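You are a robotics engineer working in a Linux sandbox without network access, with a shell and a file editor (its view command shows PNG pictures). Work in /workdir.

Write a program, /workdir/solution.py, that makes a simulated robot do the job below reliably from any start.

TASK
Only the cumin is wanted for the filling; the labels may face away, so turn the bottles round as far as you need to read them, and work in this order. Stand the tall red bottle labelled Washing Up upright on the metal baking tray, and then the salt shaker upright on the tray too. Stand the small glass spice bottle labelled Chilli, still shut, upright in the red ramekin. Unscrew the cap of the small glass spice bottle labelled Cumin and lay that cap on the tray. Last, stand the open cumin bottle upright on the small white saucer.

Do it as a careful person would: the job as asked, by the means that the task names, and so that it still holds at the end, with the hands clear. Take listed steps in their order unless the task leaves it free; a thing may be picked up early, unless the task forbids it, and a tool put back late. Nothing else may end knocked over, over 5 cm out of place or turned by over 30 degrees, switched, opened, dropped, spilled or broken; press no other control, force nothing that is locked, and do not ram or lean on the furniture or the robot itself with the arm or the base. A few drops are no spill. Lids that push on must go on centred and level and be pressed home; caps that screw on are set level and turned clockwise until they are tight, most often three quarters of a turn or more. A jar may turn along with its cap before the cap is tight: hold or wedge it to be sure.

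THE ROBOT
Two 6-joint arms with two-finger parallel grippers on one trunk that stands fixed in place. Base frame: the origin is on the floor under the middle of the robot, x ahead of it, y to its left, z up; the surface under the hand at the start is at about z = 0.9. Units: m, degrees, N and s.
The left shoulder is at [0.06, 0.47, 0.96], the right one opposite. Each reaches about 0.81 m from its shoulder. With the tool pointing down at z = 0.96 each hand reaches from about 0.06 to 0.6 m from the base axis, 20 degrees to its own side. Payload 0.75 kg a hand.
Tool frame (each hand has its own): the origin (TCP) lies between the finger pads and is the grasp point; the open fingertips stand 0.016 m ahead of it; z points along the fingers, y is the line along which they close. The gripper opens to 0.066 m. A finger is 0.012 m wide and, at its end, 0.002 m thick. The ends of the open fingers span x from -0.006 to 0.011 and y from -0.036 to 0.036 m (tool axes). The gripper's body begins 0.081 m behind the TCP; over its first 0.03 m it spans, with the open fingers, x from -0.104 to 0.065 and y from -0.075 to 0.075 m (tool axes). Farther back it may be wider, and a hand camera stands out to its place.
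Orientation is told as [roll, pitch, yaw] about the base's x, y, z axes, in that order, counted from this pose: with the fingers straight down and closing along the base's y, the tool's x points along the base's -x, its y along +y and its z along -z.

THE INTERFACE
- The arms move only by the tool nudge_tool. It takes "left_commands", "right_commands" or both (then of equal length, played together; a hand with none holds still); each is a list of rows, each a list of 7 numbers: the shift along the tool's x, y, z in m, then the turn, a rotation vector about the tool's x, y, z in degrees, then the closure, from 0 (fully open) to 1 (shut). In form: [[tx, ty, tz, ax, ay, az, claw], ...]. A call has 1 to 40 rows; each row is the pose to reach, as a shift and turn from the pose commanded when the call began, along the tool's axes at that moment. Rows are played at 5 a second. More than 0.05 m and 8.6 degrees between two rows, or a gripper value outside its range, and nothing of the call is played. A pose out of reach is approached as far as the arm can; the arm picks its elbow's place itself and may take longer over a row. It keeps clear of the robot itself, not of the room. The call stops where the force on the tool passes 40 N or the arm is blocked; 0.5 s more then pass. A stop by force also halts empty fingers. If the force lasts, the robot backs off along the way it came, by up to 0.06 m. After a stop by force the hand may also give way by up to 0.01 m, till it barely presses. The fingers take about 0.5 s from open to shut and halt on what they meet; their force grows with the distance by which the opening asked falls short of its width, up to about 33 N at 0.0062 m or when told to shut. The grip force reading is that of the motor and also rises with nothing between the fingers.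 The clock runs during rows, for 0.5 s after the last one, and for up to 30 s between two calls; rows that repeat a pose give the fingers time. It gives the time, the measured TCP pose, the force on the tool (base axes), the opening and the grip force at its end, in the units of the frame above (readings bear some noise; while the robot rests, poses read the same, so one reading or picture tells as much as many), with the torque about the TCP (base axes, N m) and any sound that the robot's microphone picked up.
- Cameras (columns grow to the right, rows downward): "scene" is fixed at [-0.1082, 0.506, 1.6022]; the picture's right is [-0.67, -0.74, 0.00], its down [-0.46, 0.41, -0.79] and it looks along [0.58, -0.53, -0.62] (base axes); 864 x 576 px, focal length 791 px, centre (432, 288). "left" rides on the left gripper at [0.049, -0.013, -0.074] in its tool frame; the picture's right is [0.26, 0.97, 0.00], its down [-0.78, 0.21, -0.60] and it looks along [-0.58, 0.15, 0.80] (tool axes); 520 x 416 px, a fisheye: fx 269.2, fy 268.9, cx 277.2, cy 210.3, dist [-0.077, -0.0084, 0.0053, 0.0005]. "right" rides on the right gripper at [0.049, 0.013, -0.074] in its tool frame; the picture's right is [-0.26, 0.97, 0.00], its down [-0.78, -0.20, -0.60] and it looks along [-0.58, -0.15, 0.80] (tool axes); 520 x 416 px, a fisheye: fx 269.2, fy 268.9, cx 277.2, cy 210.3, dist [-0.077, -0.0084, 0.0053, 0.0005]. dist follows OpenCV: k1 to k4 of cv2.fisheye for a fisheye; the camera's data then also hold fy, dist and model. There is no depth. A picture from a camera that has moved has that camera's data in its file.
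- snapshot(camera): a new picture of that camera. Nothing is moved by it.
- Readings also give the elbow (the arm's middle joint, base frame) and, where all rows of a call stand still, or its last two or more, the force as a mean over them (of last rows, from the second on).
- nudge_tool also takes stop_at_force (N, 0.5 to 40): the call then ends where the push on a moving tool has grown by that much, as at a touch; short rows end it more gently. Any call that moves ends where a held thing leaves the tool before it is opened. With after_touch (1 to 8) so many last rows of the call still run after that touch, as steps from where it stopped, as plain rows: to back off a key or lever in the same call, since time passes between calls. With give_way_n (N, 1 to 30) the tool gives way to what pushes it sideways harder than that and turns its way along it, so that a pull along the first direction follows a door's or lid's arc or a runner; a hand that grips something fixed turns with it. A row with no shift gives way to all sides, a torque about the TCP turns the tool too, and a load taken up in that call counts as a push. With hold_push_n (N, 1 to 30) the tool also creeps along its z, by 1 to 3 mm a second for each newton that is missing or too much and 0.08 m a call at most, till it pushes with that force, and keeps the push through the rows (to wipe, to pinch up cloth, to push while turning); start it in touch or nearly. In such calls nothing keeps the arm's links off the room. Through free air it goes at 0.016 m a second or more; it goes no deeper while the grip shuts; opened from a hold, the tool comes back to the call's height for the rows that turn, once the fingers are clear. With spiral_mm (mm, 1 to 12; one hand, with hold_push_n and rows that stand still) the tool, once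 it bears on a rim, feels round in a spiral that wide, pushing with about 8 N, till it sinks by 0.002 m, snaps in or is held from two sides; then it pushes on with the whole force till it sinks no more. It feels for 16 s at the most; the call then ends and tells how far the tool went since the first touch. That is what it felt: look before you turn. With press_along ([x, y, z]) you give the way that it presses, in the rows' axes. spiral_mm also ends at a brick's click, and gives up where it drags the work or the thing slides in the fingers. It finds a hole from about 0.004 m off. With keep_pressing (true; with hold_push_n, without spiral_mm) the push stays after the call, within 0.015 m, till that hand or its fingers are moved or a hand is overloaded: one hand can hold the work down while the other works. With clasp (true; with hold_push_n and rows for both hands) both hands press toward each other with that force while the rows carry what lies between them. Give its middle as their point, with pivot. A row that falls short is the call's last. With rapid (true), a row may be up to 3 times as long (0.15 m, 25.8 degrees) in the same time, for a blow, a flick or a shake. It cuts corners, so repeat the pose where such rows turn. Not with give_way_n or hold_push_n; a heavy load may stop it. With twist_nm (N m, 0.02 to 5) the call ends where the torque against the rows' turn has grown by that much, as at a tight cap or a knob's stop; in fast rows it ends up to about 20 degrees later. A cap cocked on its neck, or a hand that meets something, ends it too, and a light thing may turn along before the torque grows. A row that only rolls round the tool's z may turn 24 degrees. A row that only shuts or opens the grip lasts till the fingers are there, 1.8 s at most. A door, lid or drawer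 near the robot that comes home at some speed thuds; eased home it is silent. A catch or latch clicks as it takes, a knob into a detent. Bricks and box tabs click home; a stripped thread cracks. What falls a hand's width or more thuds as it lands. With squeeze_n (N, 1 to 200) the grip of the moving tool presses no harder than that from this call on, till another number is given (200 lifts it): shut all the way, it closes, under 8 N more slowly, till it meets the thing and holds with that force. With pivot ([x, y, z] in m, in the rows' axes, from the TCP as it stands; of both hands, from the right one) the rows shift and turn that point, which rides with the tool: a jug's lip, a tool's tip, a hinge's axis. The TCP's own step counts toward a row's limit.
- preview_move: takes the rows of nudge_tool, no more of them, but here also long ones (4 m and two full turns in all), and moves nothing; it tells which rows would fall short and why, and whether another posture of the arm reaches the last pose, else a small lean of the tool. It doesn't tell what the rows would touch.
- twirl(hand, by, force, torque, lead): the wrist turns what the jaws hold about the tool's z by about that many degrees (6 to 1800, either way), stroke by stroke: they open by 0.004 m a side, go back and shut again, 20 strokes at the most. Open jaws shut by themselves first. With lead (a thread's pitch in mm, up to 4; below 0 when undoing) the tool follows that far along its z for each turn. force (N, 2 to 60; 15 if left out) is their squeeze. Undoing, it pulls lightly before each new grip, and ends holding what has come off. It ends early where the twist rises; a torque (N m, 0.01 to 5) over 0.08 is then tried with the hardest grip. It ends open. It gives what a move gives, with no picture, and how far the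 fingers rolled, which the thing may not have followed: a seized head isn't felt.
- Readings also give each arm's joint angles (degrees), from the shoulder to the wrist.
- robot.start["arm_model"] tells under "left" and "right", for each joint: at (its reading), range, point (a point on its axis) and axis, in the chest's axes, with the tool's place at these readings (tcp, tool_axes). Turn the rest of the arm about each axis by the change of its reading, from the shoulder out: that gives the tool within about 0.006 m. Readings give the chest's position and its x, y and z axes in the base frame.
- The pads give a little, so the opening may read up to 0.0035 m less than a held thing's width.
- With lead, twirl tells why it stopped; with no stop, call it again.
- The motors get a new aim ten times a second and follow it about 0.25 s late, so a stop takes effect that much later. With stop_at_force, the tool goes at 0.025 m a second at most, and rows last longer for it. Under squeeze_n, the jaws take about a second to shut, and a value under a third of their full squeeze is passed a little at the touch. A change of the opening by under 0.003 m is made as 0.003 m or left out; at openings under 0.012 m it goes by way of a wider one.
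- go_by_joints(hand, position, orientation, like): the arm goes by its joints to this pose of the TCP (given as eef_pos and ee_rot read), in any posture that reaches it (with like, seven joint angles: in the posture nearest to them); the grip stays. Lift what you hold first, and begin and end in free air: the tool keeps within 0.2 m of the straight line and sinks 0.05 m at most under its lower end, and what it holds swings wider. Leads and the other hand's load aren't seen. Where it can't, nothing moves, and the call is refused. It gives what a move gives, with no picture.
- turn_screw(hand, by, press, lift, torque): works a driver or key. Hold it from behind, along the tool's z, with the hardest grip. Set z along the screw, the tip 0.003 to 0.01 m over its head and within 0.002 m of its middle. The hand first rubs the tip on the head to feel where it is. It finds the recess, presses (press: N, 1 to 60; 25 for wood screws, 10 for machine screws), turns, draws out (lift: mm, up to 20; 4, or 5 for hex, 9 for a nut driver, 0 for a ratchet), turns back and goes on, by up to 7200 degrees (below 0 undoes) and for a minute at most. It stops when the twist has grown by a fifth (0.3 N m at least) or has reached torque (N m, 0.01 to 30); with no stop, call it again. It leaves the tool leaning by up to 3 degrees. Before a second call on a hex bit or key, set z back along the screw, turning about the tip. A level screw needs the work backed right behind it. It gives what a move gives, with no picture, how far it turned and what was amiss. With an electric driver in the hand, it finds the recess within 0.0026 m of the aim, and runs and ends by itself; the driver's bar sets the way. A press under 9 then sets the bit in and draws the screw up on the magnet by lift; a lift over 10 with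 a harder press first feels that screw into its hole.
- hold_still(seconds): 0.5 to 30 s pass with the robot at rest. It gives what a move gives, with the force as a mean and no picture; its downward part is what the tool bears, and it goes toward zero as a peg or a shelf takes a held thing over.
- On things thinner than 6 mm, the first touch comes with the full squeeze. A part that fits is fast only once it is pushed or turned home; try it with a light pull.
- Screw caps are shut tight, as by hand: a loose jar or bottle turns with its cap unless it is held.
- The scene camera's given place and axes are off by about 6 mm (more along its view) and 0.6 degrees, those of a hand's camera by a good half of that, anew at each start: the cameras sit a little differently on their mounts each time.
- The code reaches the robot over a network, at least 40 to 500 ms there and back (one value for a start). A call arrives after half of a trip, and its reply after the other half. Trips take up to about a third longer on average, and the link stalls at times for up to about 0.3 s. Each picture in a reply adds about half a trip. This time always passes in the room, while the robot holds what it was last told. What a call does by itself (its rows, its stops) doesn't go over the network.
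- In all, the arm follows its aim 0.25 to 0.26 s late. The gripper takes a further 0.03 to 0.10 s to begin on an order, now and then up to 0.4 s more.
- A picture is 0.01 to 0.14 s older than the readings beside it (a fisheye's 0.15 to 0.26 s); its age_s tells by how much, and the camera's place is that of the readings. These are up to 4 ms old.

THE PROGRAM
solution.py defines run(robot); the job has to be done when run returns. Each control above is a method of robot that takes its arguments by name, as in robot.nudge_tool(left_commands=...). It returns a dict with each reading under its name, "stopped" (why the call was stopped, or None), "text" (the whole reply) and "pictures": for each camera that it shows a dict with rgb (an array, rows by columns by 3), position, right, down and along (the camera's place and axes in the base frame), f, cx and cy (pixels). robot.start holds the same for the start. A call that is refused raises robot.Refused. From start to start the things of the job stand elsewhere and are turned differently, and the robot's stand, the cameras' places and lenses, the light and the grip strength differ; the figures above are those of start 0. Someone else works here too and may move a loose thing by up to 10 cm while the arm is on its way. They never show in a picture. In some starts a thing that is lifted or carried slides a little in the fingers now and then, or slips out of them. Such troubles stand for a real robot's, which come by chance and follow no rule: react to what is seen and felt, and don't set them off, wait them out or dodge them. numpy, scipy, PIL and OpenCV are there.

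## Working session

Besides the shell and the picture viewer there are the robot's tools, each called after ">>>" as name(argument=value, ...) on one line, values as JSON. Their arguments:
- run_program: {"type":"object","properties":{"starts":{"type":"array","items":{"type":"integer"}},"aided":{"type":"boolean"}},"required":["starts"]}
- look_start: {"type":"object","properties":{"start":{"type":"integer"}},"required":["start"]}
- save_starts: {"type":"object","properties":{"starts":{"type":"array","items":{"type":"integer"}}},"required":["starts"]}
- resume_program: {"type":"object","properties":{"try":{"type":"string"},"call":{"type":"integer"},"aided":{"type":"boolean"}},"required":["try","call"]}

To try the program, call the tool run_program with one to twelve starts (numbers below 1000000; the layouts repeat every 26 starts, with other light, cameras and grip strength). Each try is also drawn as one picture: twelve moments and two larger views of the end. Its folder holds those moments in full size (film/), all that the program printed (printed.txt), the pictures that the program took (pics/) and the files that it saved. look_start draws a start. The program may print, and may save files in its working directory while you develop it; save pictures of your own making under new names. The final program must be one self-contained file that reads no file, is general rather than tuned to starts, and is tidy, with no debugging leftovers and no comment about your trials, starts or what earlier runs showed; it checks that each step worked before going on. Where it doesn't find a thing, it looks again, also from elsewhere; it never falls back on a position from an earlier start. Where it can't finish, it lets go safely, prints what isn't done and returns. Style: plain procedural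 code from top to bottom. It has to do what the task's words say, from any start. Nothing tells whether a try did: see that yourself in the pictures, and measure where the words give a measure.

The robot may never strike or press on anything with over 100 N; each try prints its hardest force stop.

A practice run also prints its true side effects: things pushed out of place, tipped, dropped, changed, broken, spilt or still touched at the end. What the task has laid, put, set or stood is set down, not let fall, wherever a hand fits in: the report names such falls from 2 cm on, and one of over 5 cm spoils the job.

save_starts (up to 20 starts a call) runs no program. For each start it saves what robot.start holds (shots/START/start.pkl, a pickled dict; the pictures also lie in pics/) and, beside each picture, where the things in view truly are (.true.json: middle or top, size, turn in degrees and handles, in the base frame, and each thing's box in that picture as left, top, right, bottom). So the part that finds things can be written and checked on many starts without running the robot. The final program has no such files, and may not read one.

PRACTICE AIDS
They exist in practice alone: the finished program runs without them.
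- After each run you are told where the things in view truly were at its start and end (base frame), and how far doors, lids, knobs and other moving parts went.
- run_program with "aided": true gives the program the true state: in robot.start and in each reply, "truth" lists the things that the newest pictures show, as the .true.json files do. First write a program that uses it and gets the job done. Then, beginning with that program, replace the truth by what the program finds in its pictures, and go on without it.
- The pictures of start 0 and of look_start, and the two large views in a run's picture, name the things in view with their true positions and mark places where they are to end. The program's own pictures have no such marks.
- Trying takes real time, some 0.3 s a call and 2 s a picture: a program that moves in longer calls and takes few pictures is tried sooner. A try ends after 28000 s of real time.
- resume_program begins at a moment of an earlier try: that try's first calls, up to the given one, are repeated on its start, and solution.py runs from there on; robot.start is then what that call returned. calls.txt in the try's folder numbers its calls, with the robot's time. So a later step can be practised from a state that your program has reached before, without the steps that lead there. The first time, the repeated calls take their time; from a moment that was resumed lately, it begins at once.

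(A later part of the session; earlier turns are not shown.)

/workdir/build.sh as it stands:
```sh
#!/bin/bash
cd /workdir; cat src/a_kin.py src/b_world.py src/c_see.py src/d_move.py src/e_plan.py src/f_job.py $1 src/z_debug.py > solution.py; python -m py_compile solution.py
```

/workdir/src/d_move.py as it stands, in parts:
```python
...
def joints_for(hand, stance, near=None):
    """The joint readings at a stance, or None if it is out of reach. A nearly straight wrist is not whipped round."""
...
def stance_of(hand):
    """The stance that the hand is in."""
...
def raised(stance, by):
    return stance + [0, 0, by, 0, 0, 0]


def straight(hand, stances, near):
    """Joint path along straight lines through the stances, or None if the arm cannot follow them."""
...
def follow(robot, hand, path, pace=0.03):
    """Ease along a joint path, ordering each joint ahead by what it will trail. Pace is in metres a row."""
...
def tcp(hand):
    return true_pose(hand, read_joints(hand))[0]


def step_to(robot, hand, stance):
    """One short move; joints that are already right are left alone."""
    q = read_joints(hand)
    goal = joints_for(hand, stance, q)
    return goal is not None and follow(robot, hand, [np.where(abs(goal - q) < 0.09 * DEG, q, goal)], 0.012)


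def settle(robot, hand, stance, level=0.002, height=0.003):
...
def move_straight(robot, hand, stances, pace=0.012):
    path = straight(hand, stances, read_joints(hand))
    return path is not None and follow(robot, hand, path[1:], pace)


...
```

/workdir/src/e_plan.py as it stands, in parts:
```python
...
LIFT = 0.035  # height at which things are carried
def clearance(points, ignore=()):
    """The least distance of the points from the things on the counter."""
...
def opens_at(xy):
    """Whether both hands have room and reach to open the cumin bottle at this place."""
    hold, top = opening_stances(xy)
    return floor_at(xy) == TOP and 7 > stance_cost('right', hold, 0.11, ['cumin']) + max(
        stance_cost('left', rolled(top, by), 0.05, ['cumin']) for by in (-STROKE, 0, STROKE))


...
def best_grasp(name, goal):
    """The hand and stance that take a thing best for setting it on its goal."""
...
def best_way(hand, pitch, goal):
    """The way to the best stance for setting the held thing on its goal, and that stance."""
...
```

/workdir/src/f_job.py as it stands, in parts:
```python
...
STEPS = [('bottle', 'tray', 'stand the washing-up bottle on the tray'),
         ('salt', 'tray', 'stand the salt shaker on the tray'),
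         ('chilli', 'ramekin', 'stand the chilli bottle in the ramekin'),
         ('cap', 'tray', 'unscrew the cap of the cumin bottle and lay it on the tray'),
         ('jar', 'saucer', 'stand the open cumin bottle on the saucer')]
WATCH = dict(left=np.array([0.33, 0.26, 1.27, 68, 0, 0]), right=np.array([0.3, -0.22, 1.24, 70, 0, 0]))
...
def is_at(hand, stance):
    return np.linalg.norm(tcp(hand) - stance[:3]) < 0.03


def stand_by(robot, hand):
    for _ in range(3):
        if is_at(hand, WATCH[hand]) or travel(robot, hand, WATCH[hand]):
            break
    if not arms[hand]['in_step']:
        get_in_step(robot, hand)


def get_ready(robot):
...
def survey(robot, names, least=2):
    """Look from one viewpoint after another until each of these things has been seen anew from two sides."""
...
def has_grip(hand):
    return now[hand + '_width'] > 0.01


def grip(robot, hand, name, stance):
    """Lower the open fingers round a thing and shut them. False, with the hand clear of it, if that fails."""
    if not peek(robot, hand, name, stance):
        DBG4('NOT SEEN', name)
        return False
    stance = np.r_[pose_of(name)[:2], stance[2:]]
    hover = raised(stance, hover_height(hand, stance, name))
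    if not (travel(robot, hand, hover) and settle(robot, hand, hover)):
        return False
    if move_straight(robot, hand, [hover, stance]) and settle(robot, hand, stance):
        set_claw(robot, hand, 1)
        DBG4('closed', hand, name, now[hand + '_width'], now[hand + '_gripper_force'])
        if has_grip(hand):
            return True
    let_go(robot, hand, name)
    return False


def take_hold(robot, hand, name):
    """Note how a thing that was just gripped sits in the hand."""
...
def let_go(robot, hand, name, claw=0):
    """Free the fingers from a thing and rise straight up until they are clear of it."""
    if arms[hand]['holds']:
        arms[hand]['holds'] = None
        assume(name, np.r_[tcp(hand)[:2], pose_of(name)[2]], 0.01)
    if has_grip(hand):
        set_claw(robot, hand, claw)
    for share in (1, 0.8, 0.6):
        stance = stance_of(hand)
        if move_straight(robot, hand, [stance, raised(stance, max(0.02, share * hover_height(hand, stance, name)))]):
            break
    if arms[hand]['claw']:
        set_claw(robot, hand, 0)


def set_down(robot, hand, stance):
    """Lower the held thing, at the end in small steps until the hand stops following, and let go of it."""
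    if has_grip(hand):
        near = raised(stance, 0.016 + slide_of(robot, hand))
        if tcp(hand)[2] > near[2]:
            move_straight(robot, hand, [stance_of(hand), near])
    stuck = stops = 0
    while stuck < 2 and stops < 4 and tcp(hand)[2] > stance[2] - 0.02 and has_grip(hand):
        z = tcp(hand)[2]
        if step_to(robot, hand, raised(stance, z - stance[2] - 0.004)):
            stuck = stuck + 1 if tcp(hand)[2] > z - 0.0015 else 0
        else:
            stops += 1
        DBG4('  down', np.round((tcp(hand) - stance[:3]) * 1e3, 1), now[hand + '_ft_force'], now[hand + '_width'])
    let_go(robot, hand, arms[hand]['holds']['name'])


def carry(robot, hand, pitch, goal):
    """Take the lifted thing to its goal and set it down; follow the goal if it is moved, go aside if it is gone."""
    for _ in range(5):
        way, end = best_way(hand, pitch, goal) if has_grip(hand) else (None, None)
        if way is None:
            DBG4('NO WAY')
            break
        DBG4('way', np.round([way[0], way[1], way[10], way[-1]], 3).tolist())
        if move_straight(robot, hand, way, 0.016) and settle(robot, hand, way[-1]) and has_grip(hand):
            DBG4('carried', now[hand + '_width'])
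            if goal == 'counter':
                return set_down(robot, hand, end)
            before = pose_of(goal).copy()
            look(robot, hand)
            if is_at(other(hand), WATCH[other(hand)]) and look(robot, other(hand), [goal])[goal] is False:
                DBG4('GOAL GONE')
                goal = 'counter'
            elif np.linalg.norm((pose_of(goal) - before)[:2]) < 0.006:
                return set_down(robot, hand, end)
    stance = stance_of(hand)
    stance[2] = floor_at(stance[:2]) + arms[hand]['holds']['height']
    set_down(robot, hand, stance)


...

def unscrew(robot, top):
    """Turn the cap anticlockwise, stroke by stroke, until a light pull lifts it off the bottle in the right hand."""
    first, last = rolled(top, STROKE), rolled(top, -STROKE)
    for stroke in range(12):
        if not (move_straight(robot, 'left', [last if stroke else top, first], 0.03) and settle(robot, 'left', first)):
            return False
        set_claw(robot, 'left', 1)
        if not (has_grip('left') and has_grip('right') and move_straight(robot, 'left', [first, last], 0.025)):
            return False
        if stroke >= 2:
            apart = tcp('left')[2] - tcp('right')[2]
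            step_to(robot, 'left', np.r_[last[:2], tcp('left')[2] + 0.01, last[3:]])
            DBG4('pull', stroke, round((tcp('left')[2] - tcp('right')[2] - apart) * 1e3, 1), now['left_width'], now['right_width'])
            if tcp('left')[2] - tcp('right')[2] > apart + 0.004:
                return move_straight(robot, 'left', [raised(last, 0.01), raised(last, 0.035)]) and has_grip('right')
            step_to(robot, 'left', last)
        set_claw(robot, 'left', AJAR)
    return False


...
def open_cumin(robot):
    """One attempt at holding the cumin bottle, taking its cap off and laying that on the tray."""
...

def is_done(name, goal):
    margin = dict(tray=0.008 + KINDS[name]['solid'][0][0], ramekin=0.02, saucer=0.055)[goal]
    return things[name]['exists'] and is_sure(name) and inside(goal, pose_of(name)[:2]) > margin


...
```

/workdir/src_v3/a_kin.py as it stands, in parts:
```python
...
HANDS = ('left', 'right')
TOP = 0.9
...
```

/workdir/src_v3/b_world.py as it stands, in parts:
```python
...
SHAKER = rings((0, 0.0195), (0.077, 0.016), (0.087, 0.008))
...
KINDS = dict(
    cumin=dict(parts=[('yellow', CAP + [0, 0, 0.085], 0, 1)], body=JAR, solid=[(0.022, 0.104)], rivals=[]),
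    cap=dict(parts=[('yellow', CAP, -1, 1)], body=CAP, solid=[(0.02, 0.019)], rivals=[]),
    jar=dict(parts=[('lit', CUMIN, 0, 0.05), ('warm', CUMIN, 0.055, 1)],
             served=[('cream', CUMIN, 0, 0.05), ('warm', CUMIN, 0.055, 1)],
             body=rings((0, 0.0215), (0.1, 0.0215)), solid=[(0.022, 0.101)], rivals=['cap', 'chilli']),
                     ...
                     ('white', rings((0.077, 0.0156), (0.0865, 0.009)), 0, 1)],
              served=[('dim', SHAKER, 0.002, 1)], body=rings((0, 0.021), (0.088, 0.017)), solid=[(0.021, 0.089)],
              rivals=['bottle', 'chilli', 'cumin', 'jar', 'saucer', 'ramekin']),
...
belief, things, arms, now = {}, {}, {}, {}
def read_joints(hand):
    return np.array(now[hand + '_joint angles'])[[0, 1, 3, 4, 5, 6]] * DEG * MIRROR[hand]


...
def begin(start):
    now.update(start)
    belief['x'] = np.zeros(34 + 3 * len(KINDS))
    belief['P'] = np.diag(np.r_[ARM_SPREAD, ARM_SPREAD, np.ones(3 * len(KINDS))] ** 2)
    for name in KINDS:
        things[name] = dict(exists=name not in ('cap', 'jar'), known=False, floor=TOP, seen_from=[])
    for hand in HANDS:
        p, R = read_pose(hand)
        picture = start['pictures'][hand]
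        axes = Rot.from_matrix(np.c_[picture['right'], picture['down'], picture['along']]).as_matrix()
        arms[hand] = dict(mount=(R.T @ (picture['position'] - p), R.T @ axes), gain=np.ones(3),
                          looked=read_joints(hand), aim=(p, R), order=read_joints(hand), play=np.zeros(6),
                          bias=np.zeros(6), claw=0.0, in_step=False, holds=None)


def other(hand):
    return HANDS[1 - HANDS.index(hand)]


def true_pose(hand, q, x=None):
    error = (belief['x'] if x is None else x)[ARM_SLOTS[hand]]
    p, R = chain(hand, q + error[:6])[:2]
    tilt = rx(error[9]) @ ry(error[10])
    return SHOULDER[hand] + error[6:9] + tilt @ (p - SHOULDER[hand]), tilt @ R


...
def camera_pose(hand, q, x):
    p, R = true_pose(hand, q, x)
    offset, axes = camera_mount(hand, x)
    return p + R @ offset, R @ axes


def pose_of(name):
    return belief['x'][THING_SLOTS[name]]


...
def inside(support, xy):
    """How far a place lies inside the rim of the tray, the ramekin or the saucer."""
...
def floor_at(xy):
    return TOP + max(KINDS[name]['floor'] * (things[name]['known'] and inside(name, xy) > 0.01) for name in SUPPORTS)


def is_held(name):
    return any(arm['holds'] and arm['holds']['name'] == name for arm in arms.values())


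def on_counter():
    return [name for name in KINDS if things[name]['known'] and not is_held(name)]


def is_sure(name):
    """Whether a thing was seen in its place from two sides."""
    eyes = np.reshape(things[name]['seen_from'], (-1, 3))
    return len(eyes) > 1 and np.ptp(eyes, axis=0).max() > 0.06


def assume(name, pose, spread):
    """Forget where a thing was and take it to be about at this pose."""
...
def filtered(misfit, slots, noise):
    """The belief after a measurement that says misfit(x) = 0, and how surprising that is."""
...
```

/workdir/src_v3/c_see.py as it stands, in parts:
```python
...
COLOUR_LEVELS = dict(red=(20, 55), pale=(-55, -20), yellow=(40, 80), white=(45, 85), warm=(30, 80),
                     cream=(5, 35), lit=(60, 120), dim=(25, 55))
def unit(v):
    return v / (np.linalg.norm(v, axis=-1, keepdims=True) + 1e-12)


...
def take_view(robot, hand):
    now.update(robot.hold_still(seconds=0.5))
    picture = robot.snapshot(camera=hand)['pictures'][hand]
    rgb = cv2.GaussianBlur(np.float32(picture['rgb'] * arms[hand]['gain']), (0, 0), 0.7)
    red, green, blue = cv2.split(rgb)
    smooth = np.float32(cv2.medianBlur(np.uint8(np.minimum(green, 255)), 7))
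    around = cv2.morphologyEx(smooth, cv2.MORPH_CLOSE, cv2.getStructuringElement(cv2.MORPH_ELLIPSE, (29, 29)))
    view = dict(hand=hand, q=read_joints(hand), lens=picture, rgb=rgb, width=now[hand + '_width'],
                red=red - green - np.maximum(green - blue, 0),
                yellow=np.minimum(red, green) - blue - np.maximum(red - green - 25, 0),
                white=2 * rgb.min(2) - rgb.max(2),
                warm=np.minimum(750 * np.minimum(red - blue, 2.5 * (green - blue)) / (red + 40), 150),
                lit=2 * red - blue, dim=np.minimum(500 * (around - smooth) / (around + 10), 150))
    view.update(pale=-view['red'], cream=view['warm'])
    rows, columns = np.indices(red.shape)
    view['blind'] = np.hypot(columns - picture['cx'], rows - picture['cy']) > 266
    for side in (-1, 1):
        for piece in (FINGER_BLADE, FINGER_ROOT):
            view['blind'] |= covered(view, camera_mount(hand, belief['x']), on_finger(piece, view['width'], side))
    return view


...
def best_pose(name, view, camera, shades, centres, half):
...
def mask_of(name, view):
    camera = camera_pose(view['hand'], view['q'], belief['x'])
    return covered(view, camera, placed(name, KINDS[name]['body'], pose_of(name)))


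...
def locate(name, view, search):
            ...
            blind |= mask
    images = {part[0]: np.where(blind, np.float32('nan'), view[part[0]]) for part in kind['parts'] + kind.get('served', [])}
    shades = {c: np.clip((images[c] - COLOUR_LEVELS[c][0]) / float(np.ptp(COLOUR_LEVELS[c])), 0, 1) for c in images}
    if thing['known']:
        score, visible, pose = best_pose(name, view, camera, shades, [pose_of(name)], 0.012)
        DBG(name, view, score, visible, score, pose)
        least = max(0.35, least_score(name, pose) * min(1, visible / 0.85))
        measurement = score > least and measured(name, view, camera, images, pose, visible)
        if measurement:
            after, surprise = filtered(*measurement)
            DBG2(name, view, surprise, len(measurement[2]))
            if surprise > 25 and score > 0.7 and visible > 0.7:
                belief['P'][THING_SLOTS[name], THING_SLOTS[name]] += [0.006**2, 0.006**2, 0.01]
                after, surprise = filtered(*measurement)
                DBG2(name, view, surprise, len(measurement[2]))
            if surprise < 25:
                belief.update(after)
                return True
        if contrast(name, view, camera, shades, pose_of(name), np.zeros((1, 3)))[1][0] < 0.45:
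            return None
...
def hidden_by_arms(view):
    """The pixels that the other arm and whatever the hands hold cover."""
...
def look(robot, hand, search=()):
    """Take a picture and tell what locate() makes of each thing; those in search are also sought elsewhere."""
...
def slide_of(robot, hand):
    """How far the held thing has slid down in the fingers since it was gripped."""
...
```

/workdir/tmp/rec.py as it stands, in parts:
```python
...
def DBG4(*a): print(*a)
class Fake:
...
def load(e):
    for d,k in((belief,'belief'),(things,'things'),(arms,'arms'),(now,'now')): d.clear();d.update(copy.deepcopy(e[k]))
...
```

View /workdir/tmp/a.png

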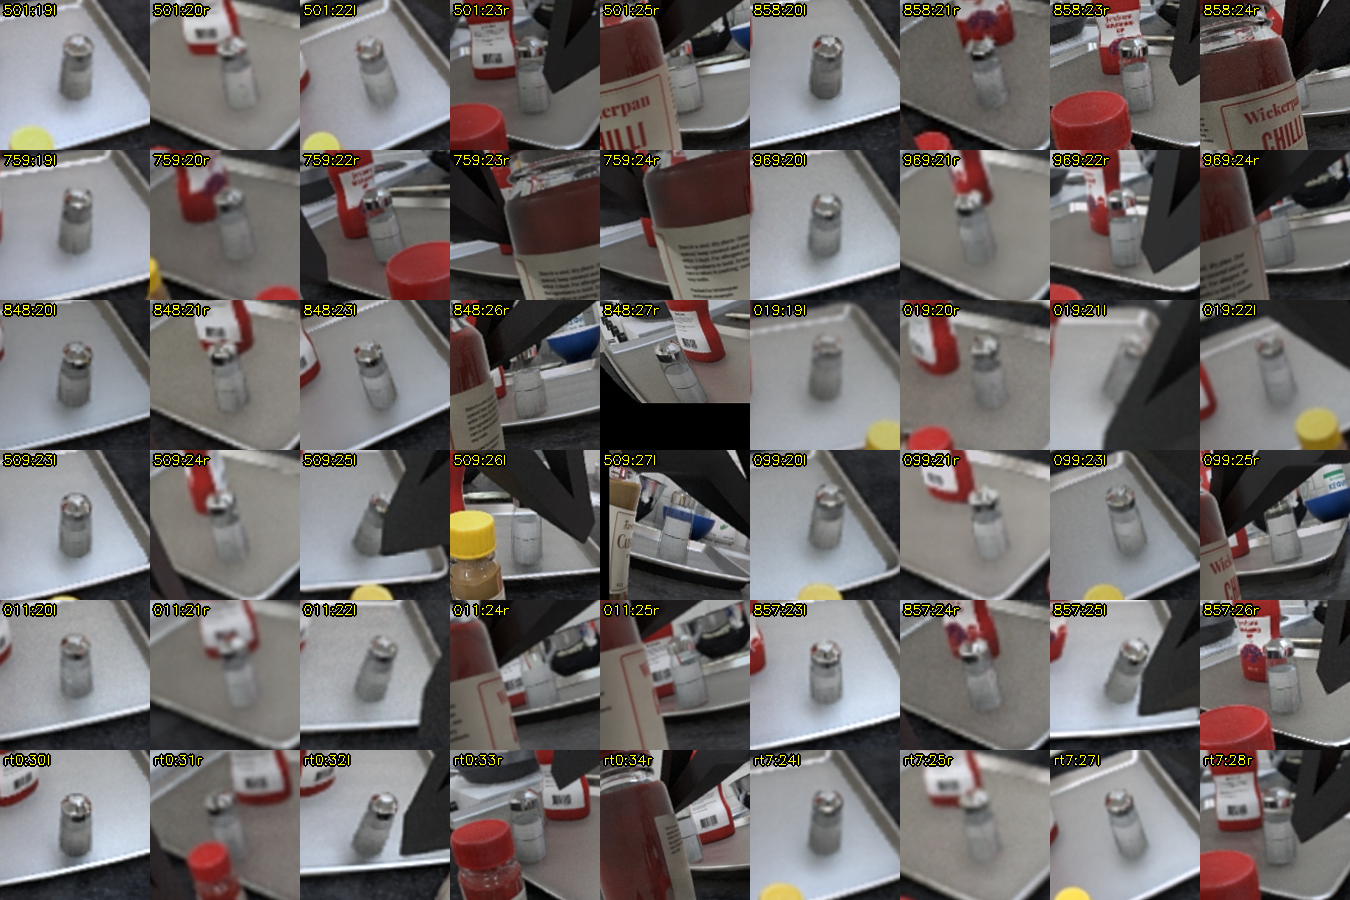

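```bash
cd /workdir && cat > tmp/saltexp2.py <<'E'
import sys; sys.path.insert(0,'/workdir/tmp')
from rec import *
V=dict(cur=(0.002,1),sides=(0.002,0.072),base=(-1,0.072),all=(-1,1))
res={};bad={}
for d in sorted(glob.glob('/workdir/runs/01[347]*')):
    D=pickle.load(open(d+'/rec.pkl','rb'));n=0;true=None
    for i,e in enumerate(D):
        load(e)
        if is_held('salt'):
            h=[h for h in HANDS if arms[h]['holds']][0];true=np.r_[tcp(h)[:2],0];continue
        if true is None or inside('tray',true[:2])<0.02 or e['seen'] is None: continue
        if np.linalg.norm(tcp(e['hand'])-[0.33,0,1.25],ord=np.inf)>.5 or tcp(e['hand'])[2]<1.15: continue
        things['salt']['floor']=TOP+.004
        R=Fake();R.e=e;v=take_view(R,e['hand']);cam=camera_pose(v['hand'],v['q'],belief['x'])
        blind=v['blind']|hidden_by_arms(v)
        for r in KINDS['salt']['rivals']:
            if r in on_counter(): blind|=mask_of(r,v)
        im={'dim':np.where(blind,np.float32('nan'),v['dim']),'white':np.where(blind,np.float32('nan'),v['white'])}
        sh={c:np.clip((im[c]-COLOUR_LEVELS[c][0])/float(np.ptp(COLOUR_LEVELS[c])),0,1) for c in im}
        ray=unit((true-cam[0])*[1,1,0]);row=[]
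        for k,(lo,hi) in V.items():
            KINDS['salt']['served']=[('dim',SHAKER,lo,hi)]
            s,vis,p=best_pose('salt',v,cam,sh,[true],0.012)
            cs=[np.array([x,y,0]) for x in np.arange(.525,.86,.05) for y in np.arange(-.05,.45,.05) if inside('tray',np.array([x,y]))>0.01]
            g,gv,gp=best_pose('salt',v,cam,sh,cs,0.024)
            off=[c for c in cs if abs(np.cross(ray,c-true)[2])>.06]
            f=best_pose('salt',v,cam,sh,off,0.024)[0]
            row.append([s,vis,g,(gp-true)@ray*1e3,abs(np.cross(ray,gp-true)[2])*1e3,f])
        if row[0][1]<0.8: continue
        res.setdefault(e['hand'],[]).append(row);n+=1
        if n>=5: break
for h,r in res.items():
    r=np.array(r);print(h,len(r))
    for j,k in enumerate(V):
        a=r[:,j];ok=a[:,2]>.75
        print(' ',k,'near',np.percentile(a[:,0],[0,10,25,50]).round(2),'along',np.percentile(a[ok,3],[0,10,50,90,100]).round(),'across',np.percentile(a[ok,4],[50,90,100]).round(),'false',np.percentile(a[:,5],[50,90,100]).round(2))
E
python tmp/saltexp2.py
```

```text
left 141
  cur near [0.47 0.87 0.93 0.95] along [-32. -12.  -9.  -6.  -2.] across [3. 6. 9.] false [0.38 0.46 0.51]
  sides near [0.67 0.89 0.99 1.  ] along [-29. -13.  -2.  11.  28.] across [3. 6. 7.] false [0.47 0.54 0.62]
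  base near [0.73 0.86 0.92 0.96] along [-34. -14.  -9.  -5.  -2.] across [3. 7. 9.] false [0.5  0.6  0.66]
  all near [0.55 0.85 0.9  0.93] along [-32. -12.  -9.  -6.  -4.] across [3. 6. 9.] false [0.38 0.47 0.52]
right 9
  cur near [0.4  0.4  0.49 0.64] along [-24. -24. -24. -23. -23.] across [1. 3. 3.] false [0.55 0.62 0.73]
  sides near [0.5  0.52 0.53 0.7 ] along [-9. -9. -9. -9. -9.] across [0. 0. 0.] false [0.4  0.55 0.62]
  base near [0.46 0.49 0.61 0.7 ] along [-9. -9. -8. -4. -3.] across [0. 1. 2.] false [0.46 0.5  0.5 ]
  all near [0.44 0.45 0.52 0.63] along [-24. -24. -24. -24. -24.] across [0. 0. 0.] false [0.47 0.56 0.58]
```

```bash
cd /workdir && python - <<'E'
def sub(f,a,b):
    s=open(f).read(); assert s.count(a)==1,(f,a,s.count(a)); open(f,'w').write(s.replace(a,b))
sub('src/b_world.py',"served=[('dim', SHAKER, 0.002, 1)]","served=[('dim', SHAKER, 0.002, 0.072)]")
sub('src/b_world.py',"known=False, floor=TOP, seen_from=[])","known=False, floor=TOP, seen_from=[], fell=False)")
sub('src/c_see.py','''    smooth = np.float32(cv2.medianBlur(np.uint8(np.minimum(green, 255)), 7))
    around = cv2.morphologyEx(smooth, cv2.MORPH_CLOSE, cv2.getStructuringElement(cv2.MORPH_ELLIPSE, (29, 29)))
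''','''    smooth = cv2.medianBlur(np.uint8(np.minimum(green, 255)), 7)
    span = int(np.clip(12 / (picture['position'][2] - TOP), 29, 91)) | 1
    around = np.float32(cv2.morphologyEx(smooth, cv2.MORPH_CLOSE, cv2.getStructuringElement(cv2.MORPH_ELLIPSE, (span, span))))
''')
sub('src/c_see.py','''    if measurement:
        assume(name, pose, 0.1)
        belief.update''','''    if measurement:
        if not thing['known'] or filtered(*measurement)[1] > 25:
            assume(name, pose, 0.1)
        belief.update''')
sub('src/f_job.py','''    if move_straight(robot, hand, [hover, stance]) and settle(robot, hand, stance):
        set_claw''','''    above = raised(stance, 0.012 if name == 'cap' else 0)
    if move_straight(robot, hand, [hover, above]) and settle(robot, hand, above):
        if name == 'cap':
            feel_down(robot, hand, stance)
        set_claw''')
sub('src/f_job.py','''def grip(robot, hand, name, stance):''','''def has_slipped(hand):
    """Whether the held thing is gone or hangs by a narrower part."""
    return now[hand + '_width'] < arms[hand]['holds']['width'] - 0.002


def feel_down(robot, hand, lowest):
    """Go down in small steps until the hand stops following, at most to this stance."""
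    stuck = stops = 0
    while stuck < 2 and stops < 4 and tcp(hand)[2] > lowest[2] + 0.002 and has_grip(hand):
        z = tcp(hand)[2]
        if step_to(robot, hand, raised(lowest, z - lowest[2] - 0.004)):
            stuck = stuck + 1 if tcp(hand)[2] > z - 0.0015 else 0
        else:
            stops += 1
        DBG4('  down', np.round((tcp(hand) - lowest[:3]) * 1e3 - [0, 0, 22], 1), now[hand + '_ft_force'], now[hand + '_width'])


def grip(robot, hand, name, stance):''')
sub('src/f_job.py','''        arms[hand]['holds'] = None
        assume(''','''        things[name]['fell'] = has_slipped(hand)
        arms[hand]['holds'] = None
        assume(''')
s=open('src/f_job.py').read()
a=s.index('def set_down(');b=s.index('def unscrew(')
s=s[:a]+'''def set_down(robot, hand, stance):
    """Lower the held thing until it stands, and let go of it. What has slipped is down already."""
    if not has_slipped(hand):
        near = raised(stance, 0.016 + slide_of(robot, hand))
        if tcp(hand)[2] > near[2]:
            move_straight(robot, hand, [stance_of(hand), near])
        feel_down(robot, hand, raised(stance, -0.022))
    let_go(robot, hand, arms[hand]['holds']['name'])


def haul(robot, hand, way):
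    """Follow a way in short stretches, so that a thing that slips is not dragged far."""
    stretch = []
    for q in straight(hand, way, read_joints(hand)):
        if stretch and np.linalg.norm((true_pose(hand, q)[0] - tcp(hand))[:2]) > 0.025:
            if not follow(robot, hand, stretch, 0.016) or has_slipped(hand):
                DBG4('HAUL STOPPED', np.round(tcp(hand), 3), now[hand + '_width'])
                return False
            stretch = []
        stretch.append(q)
    return follow(robot, hand, stretch, 0.016) and not has_slipped(hand) and settle(robot, hand, way[-1])


def carry(robot, hand, pitch, goal):
    """Take the lifted thing to its goal and set it down; to the counter if the goal is gone or it slips onto a rim."""
    held = arms[hand]['holds']
    for _ in range(5):
        if has_slipped(hand):
            DBG4('SLIPPED', now[hand + '_width'])
            if not has_grip(hand) or clearance(np.r_[tcp(hand)[:2], TOP][None]) > KINDS[held['name']]['solid'][0][0]:
                break
            held.update(height=held['height'] + LIFT, width=now[hand + '_width'])
            goal = 'counter'
        way, end = best_way(hand, pitch, goal)
        if way is None:
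            DBG4('NO WAY')
            break
        DBG4('way', np.round([way[0], way[1], way[10], way[-1]], 3).tolist())
        if haul(robot, hand, way) and not has_slipped(hand):
            DBG4('carried', now[hand + '_width'])
            if goal == 'counter':
                return set_down(robot, hand, end)
            before = pose_of(goal).copy()
            look(robot, hand)
            if is_at(other(hand), WATCH[other(hand)]) and look(robot, other(hand), [goal])[goal] is False:
                DBG4('GOAL GONE')
                goal = 'counter'
            elif np.linalg.norm((pose_of(goal) - before)[:2]) < 0.006:
                return set_down(robot, hand, end)
    stance = stance_of(hand)
    stance[2] = floor_at(stance[:2]) + held['height']
    set_down(robot, hand, stance)


def shift(robot, name, goal):
    """One attempt at moving a thing to a goal. False if no hand can do that from where it stands."""
    things[name]['fell'] = False
    cost, hand, stance = best_grasp(name, goal)
    DBG4('PLAN', name, goal, round(cost, 2), hand, stance if stance is None else np.round(stance, 3).tolist())
    if hand is None:
        return False
    if grip(robot, hand, name, stance):
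        take_hold(robot, hand, name)
        stance[:3] = tcp(hand)
        lifted = move_straight(robot, hand, [stance, raised(stance, LIFT)])
        DBG4('lifted', now[hand + '_width'])
        if lifted and not has_slipped(hand) and slide_of(robot, hand) < 0.009:
            carry(robot, hand, stance[3], goal)
        else:
            DBG4('SLID')
            set_down(robot, hand, stance)
    stand_by(robot, hand)
    return True


'''+s[b:]
a=s.index('def is_done(')
s=s[:a]+'''def is_placed(name, goal):
    """Whether a thing was set down on its goal and has not been seen anywhere else since."""
    margin = dict(tray=0.008 + KINDS[name]['solid'][0][0], ramekin=0.02, saucer=0.055)[goal]
    return (things[name]['known'] and things[goal]['known'] and not things[name]['fell']
            and inside(goal, pose_of(name)[:2]) > margin)


def steps_left():
    return [(name, goal) for name, goal, _ in STEPS if not is_placed(name, goal)]


def attempt(robot, name, goal):
    """One attempt at a step, or at what has to come first for it. False if its things are not found or not reached."""
    if not things[name]['exists']:
        name = 'cumin'
    if not (things[name]['seen_from'] and things[goal]['seen_from']):
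        survey(robot, [name, goal])
        return bool(things[name]['seen_from'] and things[goal]['seen_from'])
    if name == 'cumin' and opens_at(pose_of(name)[:2]):
        open_cumin(robot)
    elif not (name != 'cumin' and shift(robot, name, goal) or is_placed(name, goal) or shift(robot, name, 'counter')):
        return False
    survey(robot, ['cumin', 'cap', 'jar', goal] if name == 'cumin' else [name, goal])
    return True


def run(robot):
    begin(robot.start)
    get_ready(robot)
    survey(robot, KINDS, 5)
    for _ in range(24):
        if not steps_left():
            survey(robot, KINDS)
        if not steps_left() or not attempt(robot, *steps_left()[0]):
            break
    for name, goal, words in STEPS:
        if not (is_placed(name, goal) and things[name]['seen_from']):
            print('Not done:', words)
'''
open('src/f_job.py','w').write(s)
E
./build.sh; for d in runs/01[347]_*; do awk '/PLAN/{n=$3} /closed/{w=$5;m=$4} /lifted/{printf "%s %.4f\n", m, $3-w} /carried/{if(m!="cumin"||n=="cumin")printf "%s %.4f\n", m, $3-w}' $d/log.txt; done | sort | uniq -c | awk '{printf "%s:%s x%s  ",$2,$3,$1}'; echo
cat > tmp/chain.py <<'E'
import sys; sys.path.insert(0,'/workdir/tmp')
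from rec import *
out=[]
for d in sorted(glob.glob('/workdir/runs/01[34]*')):
    D=pickle.load(open(d+'/rec.pkl','rb'));n=next(i for i,e in enumerate(D) if e['seen'] is None)-1
    load(D[n+1]);ref={k:pose_of(k).copy() for k in KINDS if things[k]['known']};load(D[n-1]);old={k:pose_of(k).copy() for k in ref}
    load(D[-1]);fin=belief['x'][:34].copy();load(D[n-1]);xo=belief['x'].copy()
    load(D[0])
    for k in things: things[k]['fell']=False
    for e in D[1:n]:
        now.update(e['now']);R=Fake();R.e=e;look(R,e['hand'],KINDS)
    def err(x):
        r=[]
        for h in HANDS:
            s=np.array([.42,.1,.96,30,0,0]);q=joints_for(h,s);y=x.copy();y[:34]=fin
            r.append((true_pose(h,q,x)[0]-true_pose(h,q,y)[0])[2]*1e3)
        return np.round(r,1)
    print(d[-6:],n,'diff',round(max(np.linalg.norm((pose_of(k)-old[k])[:2]) for k in ref)*1e3,1),'unsure',[k for k in ref if not is_sure(k)],'z old',err(xo),'new',err(belief['x']))
E
python tmp/chain.py
```

```text
bottle:-0.0001 x2  bottle:-0.0002 x1  bottle:-0.0003 x4  bottle:-0.0007 x1  bottle:-0.0008 x1  bottle:-0.0019 x2  bottle:0.0000 x53  cap:0.0000 x12  chilli:-0.0002 x1  chilli:-0.0003 x2  chilli:-0.0013 x1  chilli:-0.0030 x1  chilli:0.0000 x59  cumin:-0.0019 x2  cumin:-0.0021 x2  cumin:-0.0022 x1  cumin:-0.0024 x1  cumin:-0.0026 x1  cumin:-0.0028 x2  cumin:-0.0031 x1  cumin:-0.0033 x2  cumin:-0.0035 x1  cumin:-0.0040 x1  cumin:-0.0043 x1  cumin:0.0000 x34  jar:-0.0005 x1  jar:-0.0078 x2  jar:-0.0091 x1  jar:-0.0093 x1  jar:0.0000 x60  salt:-0.0004 x6  salt:-0.0007 x1  salt:-0.0008 x1  salt:0.0000 x51  salt:0.0002 x1  
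art105 5 diff 0.0 unsure [] z old [-0.5 -0.6] new [-0.5 -0.6]
art118 5 diff 1.1 unsure [] z old [ 1.1 -0.3] new [ 0.9 -0.3]
art122 5 diff 0.0 unsure [] z old [ 0.6 -2.8] new [ 0.6 -2.8]
art123 5 diff 1.7 unsure [] z old [-1.3 -0.2] new [-1.1 -0.4]
art125 5 diff 0.0 unsure [] z old [-0.5 -2. ] new [-0.5 -2. ]
art126 5 diff 0.7 unsure [] z old [-1.2  0. ] new [-1.3  0.1]
art136 5 diff 0.2 unsure [] z old [0.6 0.2] new [0.6 0.4]
art140 5 diff 2.7 unsure [] z old [-1.4  1.8] new [-1.2  1.4]
art142 5 diff 2.3 unsure [] z old [ 0.5 -1.1] new [ 0.6 -1.6]
art146 5 diff 1.9 unsure [] z old [ 1.2 -1. ] new [ 1.1 -1. ]
art148 5 diff 0.0 unsure [] z old [ 0.  -0.4] new [ 0.  -0.4]
art154 5 diff 0.5 unsure [] z old [-0.   0.9] new [0.  0.8]
195501 5 diff 0.0 unsure [] z old [-0.6 -0.6] new [-0.6 -0.6]
269858 6 diff 0.0 unsure [] z old [-0.4  1.8] new [-0.4  1.8]
422759 5 diff 1.4 unsure [] z old [-1.8 -0.8] new [-1.7 -0.9]
426969 5 diff 1.3 unsure [] z old [0.2 1.6] new [0.1 2.6]
437848 5 diff 3.4 unsure [] z old [-3.4  0.5] new [-3.3  0.3]
t52019 5 diff 0.0 unsure [] z old [ 0.6 -1.1] new [ 0.6 -1.1]
613509 8 diff 0.0 unsure [] z old [0.1 0.8] new [0.1 0.8]
636099 5 diff 1.5 unsure [] z old [0.1 0.3] new [0.4 0.4]
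796011 5 diff 0.0 unsure [] z old [-1.5 -2.9] new [-1.5 -2.9]
801857 8 diff 0.3 unsure [] z old [1.  1.6] new [1.1 1.5]
905751 5 diff 1.0 unsure [] z old [0.5 1.3] new [0.8 1.3]
t90950 5 diff 0.0 unsure [] z old [ 0.1 -1. ] new [ 0.1 -1. ]
```

```bash
cd /workdir && python - <<'E'
def sub(f,a,b):
    s=open(f).read(); assert s.count(a)==1,(f,a,s.count(a)); open(f,'w').write(s.replace(a,b))
sub('src/f_job.py','''    """Lower the held thing until it stands, and let go of it. What has slipped is down already."""
    if not has_slipped(hand):
        near = raised(stance, 0.016 + slide_of(robot, hand))
        if tcp(hand)[2] > near[2]:
            move_straight(robot, hand, [stance_of(hand), near])
        feel_down(robot, hand, raised(stance, -0.022))
''','''    """Lower the held thing until it stands, by feel all the way if it has slipped, and let go of it."""
    if not has_slipped(hand):
        near = raised(stance, 0.016 + slide_of(robot, hand))
        if tcp(hand)[2] > near[2]:
            move_straight(robot, hand, [stance_of(hand), near])
    feel_down(robot, hand, raised(stance, -0.022))
''')
sub('src/f_job.py','''    return now[hand + '_width'] < arms[hand]['holds']['width'] - 0.002
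''','''    held = arms[hand]['holds']
    return now[hand + '_width'] < held['width'] - (0.006 if held['name'] == 'bottle' else 0.002)
''')
sub('src/f_job.py',"things[name]['fell'] = has_slipped(hand)","things[name]['fell'] = not has_grip(hand)")
sub('src/f_job.py',"and not has_slipped(hand) and settle(robot, hand, way[-1])","and not has_slipped(hand) and settle(robot, hand, way[-1])")
E
./build.sh; echo ok
```

```text
ok
```

>>> run_program(starts=[20,14,105,126,426969,905751])

```text
start 20: the program ran to its end; ended at 755 s after 349 calls; force stops 0; side effects: none; picture: runs/018_start20/film.png
truly, at the start (base frame, m): washing-up liquid middle [0.37, 0.344, 1.012], turned -118.0 degrees; baking tray middle [0.71, 0.18, 0.909], turned -90.0 degrees; salt shaker middle [0.43, 0.16, 0.944], turned 90.0 degrees; spice jar middle [0.394, 0.081, 0.95], turned -131.0 degrees; ramekin middle [0.63, -0.1, 0.923], turned -90.0 degrees; spice jar middle [0.478, 0.061, 0.95], turned 20.0 degrees; saucer middle [0.48, -0.16, 0.91], turned -90.0 degrees; lid middle [0.394, 0.081, 0.994], turned -131.0 degrees; lid middle [0.478, 0.061, 0.994], turned 20.0 degrees; top left chest drawer middle [0.548, 0.125, 0.78], slid to 0.0 (shut 0.0, open 0.475)
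truly, at the end (base frame, m): washing-up liquid middle [0.722, 0.219, 1.016], turned -116.0 degrees; baking tray middle [0.71, 0.18, 0.909], turned -90.0 degrees; salt shaker middle [0.64, 0.103, 0.948], turned 98.0 degrees; spice jar middle [0.632, -0.097, 0.958], turned -160.0 degrees; ramekin middle [0.63, -0.1, 0.923], turned -90.0 degrees; spice jar middle [0.48, -0.158, 0.956], turned 4.0 degrees; saucer middle [0.48, -0.16, 0.91], turned -90.0 degrees; lid middle [0.632, -0.097, 1.002], turned -160.0 degrees
truly, parts that move: top left chest drawer slides from 0 (shut) to 475 (open) mm: 0 at the start, 0 to 0 on the way, 0 at the end; cooker oven dial turns from 0 (shut) to 260 (open) degrees: 0 at the start, 0 to 0 on the way, 0 at the end; second left chest drawer slides from 0 (shut) to 475 (open) mm: 0 at the start, 0 to 0 on the way, 0 at the end; cooker front right knob turns from 180 (shut) to 0 (open) degrees: 180 at the start, 180 to 180 on the way, 180 at the end

start 14: the program ran to its end; ended at 965 s after 371 calls; force stops 0; side effects: none; picture: runs/018_start14/film.png
truly, at the start (base frame, m): washing-up liquid middle [0.422, 0.374, 1.012], turned -148.0 degrees; baking tray middle [0.71, 0.23, 0.909], turned -90.0 degrees; salt shaker middle [0.43, 0.21, 0.944], turned 90.0 degrees; spice jar middle [0.335, -0.061, 0.95], turned -43.0 degrees; ramekin middle [0.63, -0.05, 0.923], turned -90.0 degrees; spice jar middle [0.533, 0.202, 0.95], turned -179.0 degrees; saucer middle [0.48, -0.11, 0.91], turned -90.0 degrees; lid middle [0.533, 0.202, 0.994], turned -179.0 degrees; lid middle [0.335, -0.061, 0.994], turned -43.0 degrees; top left chest drawer middle [0.548, 0.175, 0.78], slid to 0.0 (shut 0.0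, open 0.475); dough scrap middle [0.652, -0.595, 0.904]
truly, at the end (base frame, m): washing-up liquid middle [0.701, 0.253, 1.016], turned -150.0 degrees; baking tray middle [0.71, 0.23, 0.909], turned -90.0 degrees; salt shaker middle [0.661, 0.092, 0.948], turned 93.0 degrees; spice jar middle [0.633, -0.051, 0.958], turned -64.0 degrees; ramekin middle [0.63, -0.05, 0.923], turned -90.0 degrees; spice jar middle [0.482, -0.11, 0.956], turned 146.0 degrees; saucer middle [0.48, -0.11, 0.91], turned -90.0 degrees; lid middle [0.633, -0.051, 1.002], turned -64.0 degrees
truly, parts that move: top left chest drawer slides from 0 (shut) to 475 (open) mm: 0 at the start, 0 to 0 on the way, 0 at the end; cooker oven dial turns from 0 (shut) to 260 (open) degrees: 0 at the start, 0 to 0 on the way, 0 at the end; second left chest drawer slides from 0 (shut) to 475 (open) mm: 0 at the start, 0 to 0 on the way, 0 at the end; cooker front right knob turns from 180 (shut) to 0 (open) degrees: 180 at the start, 180 to 180 on the way, 180 at the end; cooker back right knob turns from 180 (shut) to 0 (open) degrees: 180 at the start, 180 to 180 on the way, 180 at the end

start 105: the program ran to its end; ended at 778 s after 353 calls; force stops 0; side effects: none; picture: runs/018_start105/film.png
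truly, at the start (base frame, m): washing-up liquid middle [0.44, 0.339, 1.012], turned -53.0 degrees; baking tray middle [0.66, 0.23, 0.909], turned -90.0 degrees; salt shaker middle [0.38, 0.21, 0.944], turned 90.0 degrees; spice jar middle [0.351, 0.145, 0.95], turned 93.0 degrees; ramekin middle [0.58, -0.05, 0.923], turned -90.0 degrees; spice jar middle [0.471, 0.181, 0.95], turned 41.0 degrees; saucer middle [0.43, -0.11, 0.91], turned -90.0 degrees; dough scrap middle [0.602, -0.595, 0.904]; dough round middle [0.624, -0.554, 0.906]; round dough cutter middle [0.652, -0.482, 0.925], turned -83.0 degrees; dough round middle [0.634, -0.614, 0.905]
truly, at the end (base frame, m): washing-up liquid middle [0.688, 0.252, 1.016], turned -53.0 degrees; baking tray middle [0.66, 0.23, 0.909], turned -90.0 degrees; salt shaker middle [0.61, 0.113, 0.948], turned 136.0 degrees; spice jar middle [0.579, -0.047, 0.958], turned 73.0 degrees; ramekin middle [0.58, -0.05, 0.923], turned -90.0 degrees; spice jar middle [0.431, -0.108, 0.956], turned 26.0 degrees; saucer middle [0.43, -0.11, 0.91], turned -90.0 degrees; lid middle [0.579, -0.047, 1.002], turned 73.0 degrees; lid middle [0.594, 0.331, 0.913], turned 83.0 degrees
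truly, parts that move: cooker oven dial turns from 0 (shut) to 260 (open) degrees: 0 at the start, 0 to 0 on the way, 0 at the end; top left chest drawer slides from 0 (shut) to 475 (open) mm: 0 at the start, 0 to 0 on the way, 0 at the end; cooker front right knob turns from 180 (shut) to 0 (open) degrees: 180 at the start, 180 to 180 on the way, 180 at the end; second left chest drawer slides from 0 (shut) to 475 (open) mm: 0 at the start, 0 to 0 on the way, 0 at the end; cooker back right knob turns from 180 (shut) to 0 (open) degrees: 180 at the start, 180 to 180 on the way, 180 at the end

start 126: the program ran to its end; ended at 927 s after 355 calls; force stops 0; side effects: none; picture: runs/018_start126/film.png
truly, at the start (base frame, m): washing-up liquid middle [0.338, 0.307, 1.012], turned -67.0 degrees; baking tray middle [0.66, 0.23, 0.909], turned -90.0 degrees; salt shaker middle [0.38, 0.21, 0.944], turned 90.0 degrees; spice jar middle [0.3, 0.069, 0.95], turned -68.0 degrees; ramekin middle [0.58, -0.05, 0.923], turned -90.0 degrees; spice jar middle [0.471, 0.022, 0.95], turned -81.0 degrees; saucer middle [0.43, -0.11, 0.91], turned -90.0 degrees; lid middle [0.3, 0.069, 0.994], turned -68.0 degrees; lid middle [0.471, 0.022, 0.994], turned -81.0 degrees; top left chest drawer middle [0.498, 0.175, 0.78], slid to 0.0 (shut 0.0, open 0.475)
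truly, at the end (base frame, m): washing-up liquid middle [0.692, 0.251, 1.016], turned -62.0 degrees; baking tray middle [0.66, 0.23, 0.909], turned -90.0 degrees; salt shaker middle [0.591, 0.151, 0.948], turned 97.0 degrees; spice jar middle [0.585, -0.044, 0.958], turned -96.0 degrees; ramekin middle [0.58, -0.05, 0.923], turned -90.0 degrees; spice jar middle [0.431, -0.108, 0.956], turned -92.0 degrees; saucer middle [0.43, -0.11, 0.91], turned -90.0 degrees; lid middle [0.585, -0.044, 1.002], turned -96.0 degrees; lid middle [0.591, 0.331, 0.913], turned -37.0 degrees
truly, parts that move: top left chest drawer slides from 0 (shut) to 475 (open) mm: 0 at the start, 0 to 0 on the way, 0 at the end; cooker oven dial turns from 0 (shut) to 260 (open) degrees: 0 at the start, 0 to 0 on the way, 0 at the end; second left chest drawer slides from 0 (shut) to 475 (open) mm: 0 at the start, 0 to 0 on the way, 0 at the end; cooker front right knob turns from 180 (shut) to 0 (open) degrees: 180 at the start, 180 to 180 on the way, 180 at the end

start 426969: the program ran to its end; ended at 726 s after 344 calls; force stops 0; side effects: none; picture: runs/018_start426969/film.png
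truly, at the start (base frame, m): washing-up liquid middle [0.335, 0.288, 1.012], turned -137.0 degrees; baking tray middle [0.66, 0.23, 0.909], turned -90.0 degrees; salt shaker middle [0.38, 0.21, 0.944], turned 90.0 degrees; spice jar middle [0.341, 0.016, 0.95], turned 72.0 degrees; ramekin middle [0.58, -0.05, 0.923], turned -90.0 degrees; spice jar middle [0.322, 0.125, 0.95], turned 41.0 degrees; saucer middle [0.43, -0.11, 0.91], turned -90.0 degrees; lid middle [0.322, 0.125, 0.994], turned 41.0 degrees; lid middle [0.341, 0.016, 0.994], turned 72.0 degrees; top left chest drawer middle [0.498, 0.175, 0.78], slid to 0.0 (shut 0.0, open 0.475)
truly, at the end (base frame, m): washing-up liquid middle [0.687, 0.249, 1.016], turned -122.0 degrees; baking tray middle [0.66, 0.23, 0.909], turned -90.0 degrees; salt shaker middle [0.592, 0.15, 0.948], turned 97.0 degrees; spice jar middle [0.579, -0.048, 0.958], turned 51.0 degrees; ramekin middle [0.58, -0.05, 0.923], turned -90.0 degrees; spice jar middle [0.432, -0.108, 0.956], turned 42.0 degrees; saucer middle [0.43, -0.11, 0.91], turned -90.0 degrees; lid middle [0.579, -0.048, 1.002], turned 51.0 degrees
truly, parts that move: top left chest drawer slides from 0 (shut) to 475 (open) mm: 0 at the start, 0 to 0 on the way, 0 at the end; cooker oven dial turns from 0 (shut) to 260 (open) degrees: 0 at the start, 0 to 0 on the way, 0 at the end; second left chest drawer slides from 0 (shut) to 475 (open) mm: 0 at the start, 0 to 0 on the way, 0 at the end; cooker front right knob turns from 180 (shut) to 0 (open) degrees: 180 at the start, 180 to 180 on the way, 180 at the end; cooker back right knob turns from 180 (shut) to 0 (open) degrees: 180 at the start, 180 to 180 on the way, 180 at the end

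start 905751: the program ran to its end; ended at 707 s after 314 calls; force stops 0; side effects: none; picture: runs/018_start905751/film.png
truly, at the start (base frame, m): washing-up liquid middle [0.373, 0.327, 1.012], turned -57.0 degrees; baking tray middle [0.71, 0.23, 0.909], turned -90.0 degrees; salt shaker middle [0.43, 0.21, 0.944], turned 90.0 degrees; spice jar middle [0.521, 0.055, 0.95], turned 121.0 degrees; ramekin middle [0.63, -0.05, 0.923], turned -90.0 degrees; spice jar middle [0.395, 0.116, 0.95], turned -178.0 degrees; saucer middle [0.48, -0.11, 0.91], turned -90.0 degrees; lid middle [0.395, 0.116, 0.994], turned -178.0 degrees; lid middle [0.521, 0.055, 0.994], turned 121.0 degrees
truly, at the end (base frame, m): washing-up liquid middle [0.695, 0.249, 1.016], turned -51.0 degrees; baking tray middle [0.71, 0.23, 0.909], turned -90.0 degrees; salt shaker middle [0.617, 0.15, 0.948], turned 94.0 degrees; spice jar middle [0.633, -0.047, 0.958], turned 108.0 degrees; ramekin middle [0.63, -0.05, 0.923], turned -90.0 degrees; spice jar middle [0.48, -0.109, 0.956], turned 167.0 degrees; saucer middle [0.48, -0.11, 0.91], turned -90.0 degrees; lid middle [0.633, -0.047, 1.002], turned 108.0 degrees
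truly, parts that move: top left chest drawer slides from 0 (shut) to 475 (open) mm: 0 at the start, 0 to 0 on the way, 0 at the end; cooker oven dial turns from 0 (shut) to 260 (open) degrees: 0 at the start, 0 to 0 on the way, 0 at the end; second left chest drawer slides from 0 (shut) to 475 (open) mm: 0 at the start, 0 to 0 on the way, 0 at the end; cooker front right knob turns from 180 (shut) to 0 (open) degrees: 180 at the start, 180 to 180 on the way, 180 at the end; cooker back right knob turns from 180 (shut) to 0 (open) degrees: 180 at the start, 180 to 180 on the way, 180 at the end
```

```bash
cd /workdir && cat > tmp/ev.sh <<'E'
#!/bin/bash
# events of a batch, one line per start
for d in /workdir/runs/$1*; do echo -n "${d##*start}: "; cat $d/printed.txt; awk '
/PLAN/{printf "| %s>%s(%s) ",substr($3,1,3),substr($4,1,3),substr($6,1,1)}
/holding/{printf "| OPEN "}
/closed/{printf "w%.0f ",$5*1000}
/ slide /{if($3>2)printf "slide%s ",$3}
/  down/{s=$0; sub(/.*down \[/,"",s); sub(/\].*/,"",s); n=split(s,a," "); dz=a[n]; pend=1}
/travel/{if(pend)printf "z%s ",dz; pend=0}
/settled/{if($4>3)printf "settle%s ",$4}
/pull/{printf "p%s ",$4}
/SURVEY/{printf "S%s",$3; if($5!="[]")printf "%s",$5; printf " "}
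/CUT|REFUSED/{printf "<<%s>> ",substr($0,1,130)}
/SLID|SLIPPED|HAUL|NO WAY|NOT SEEN|GONE|CHAOS|calibration/{printf "<<%s>> ",$0}
END{print ""}' $d/log.txt; done
E
chmod +x tmp/ev.sh; tmp/ev.sh 018
```

```text
105: S5 | bot>tra(l) w29 z0.5 S2 | sal>tra(l) w36 z-0.8 S4 | chi>ram(r) w41 z-2. S5 | cum>cou(l) w41 z-0.4 S3 w40 | OPEN p0.7 p7.4 z0.7 S3 | jar>sau(l) w41 z-0.9 S2 S4 
126: S5 | bot>tra(l) w28 <<95 CUT left stopped in row 7 (left hand): the held thing left the tool; the commanded pose is now the measured one []>> <<95 SLID>> S3 | bot>tra(l) w29 z4.1 S2 | sal>tra(l) w37 z-2.5 S3 | chi>ram(r) w41 slide6 z8.1 S4 | cum>cou(l) w42 z-0.3 S3 w41 | OPEN p0.4 p10.2 z-4.9 S2 | jar>sau(l) w42 z-1.4 S2 S4 
14: S5 | bot>tra(l) w28 z2.2 S2 | sal>tra(l) w37 z-2.2 S4 | chi>ram(r) w41 z0.1 S5 | cum>cou(l) w42 z-0.5 S3 w41 | OPEN p0.3 p8.1 z3.1 S3 | jar>sau(r) w41 z0.1 S3 S5 
20: S5 | bot>tra(l) w28 z1.4 S3 | sal>tra(l) w36 z-2.2 S4 | chi>ram(r) w41 z0.7 S5 | cum>cou(l) w42 z-0.4 S3 w41 | OPEN p-0.6 p8.9 z0.8 S2 | jar>sau(r) w41 z0.8 S2 S5 
426969: S5 | bot>tra(l) w28 <<78 CUT left stopped in row 7 (left hand): the held thing left the tool; the commanded pose is now the measured one []>> <<78 SLID>> z35.3 S3 | bot>tra(l) w27 z1.9 S2 | sal>tra(l) w36 z-3.7 S4 | chi>ram(r) w41 z-1.1 S5 w40 | OPEN p0.6 p10.2 z1.8 S2 | jar>sau(l) w42 z-0.4 S2 S5 
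905751: S5 | bot>tra(l) w26 z6.9 S3 | sal>tra(l) w34 z-2.7 S4 | chi>ram(r) w41 z-1.4 S5 w40 | OPEN p0.8 p9.4 z6.5 S2 | jar>sau(r) w40 z-0.1 S2 S5 
```

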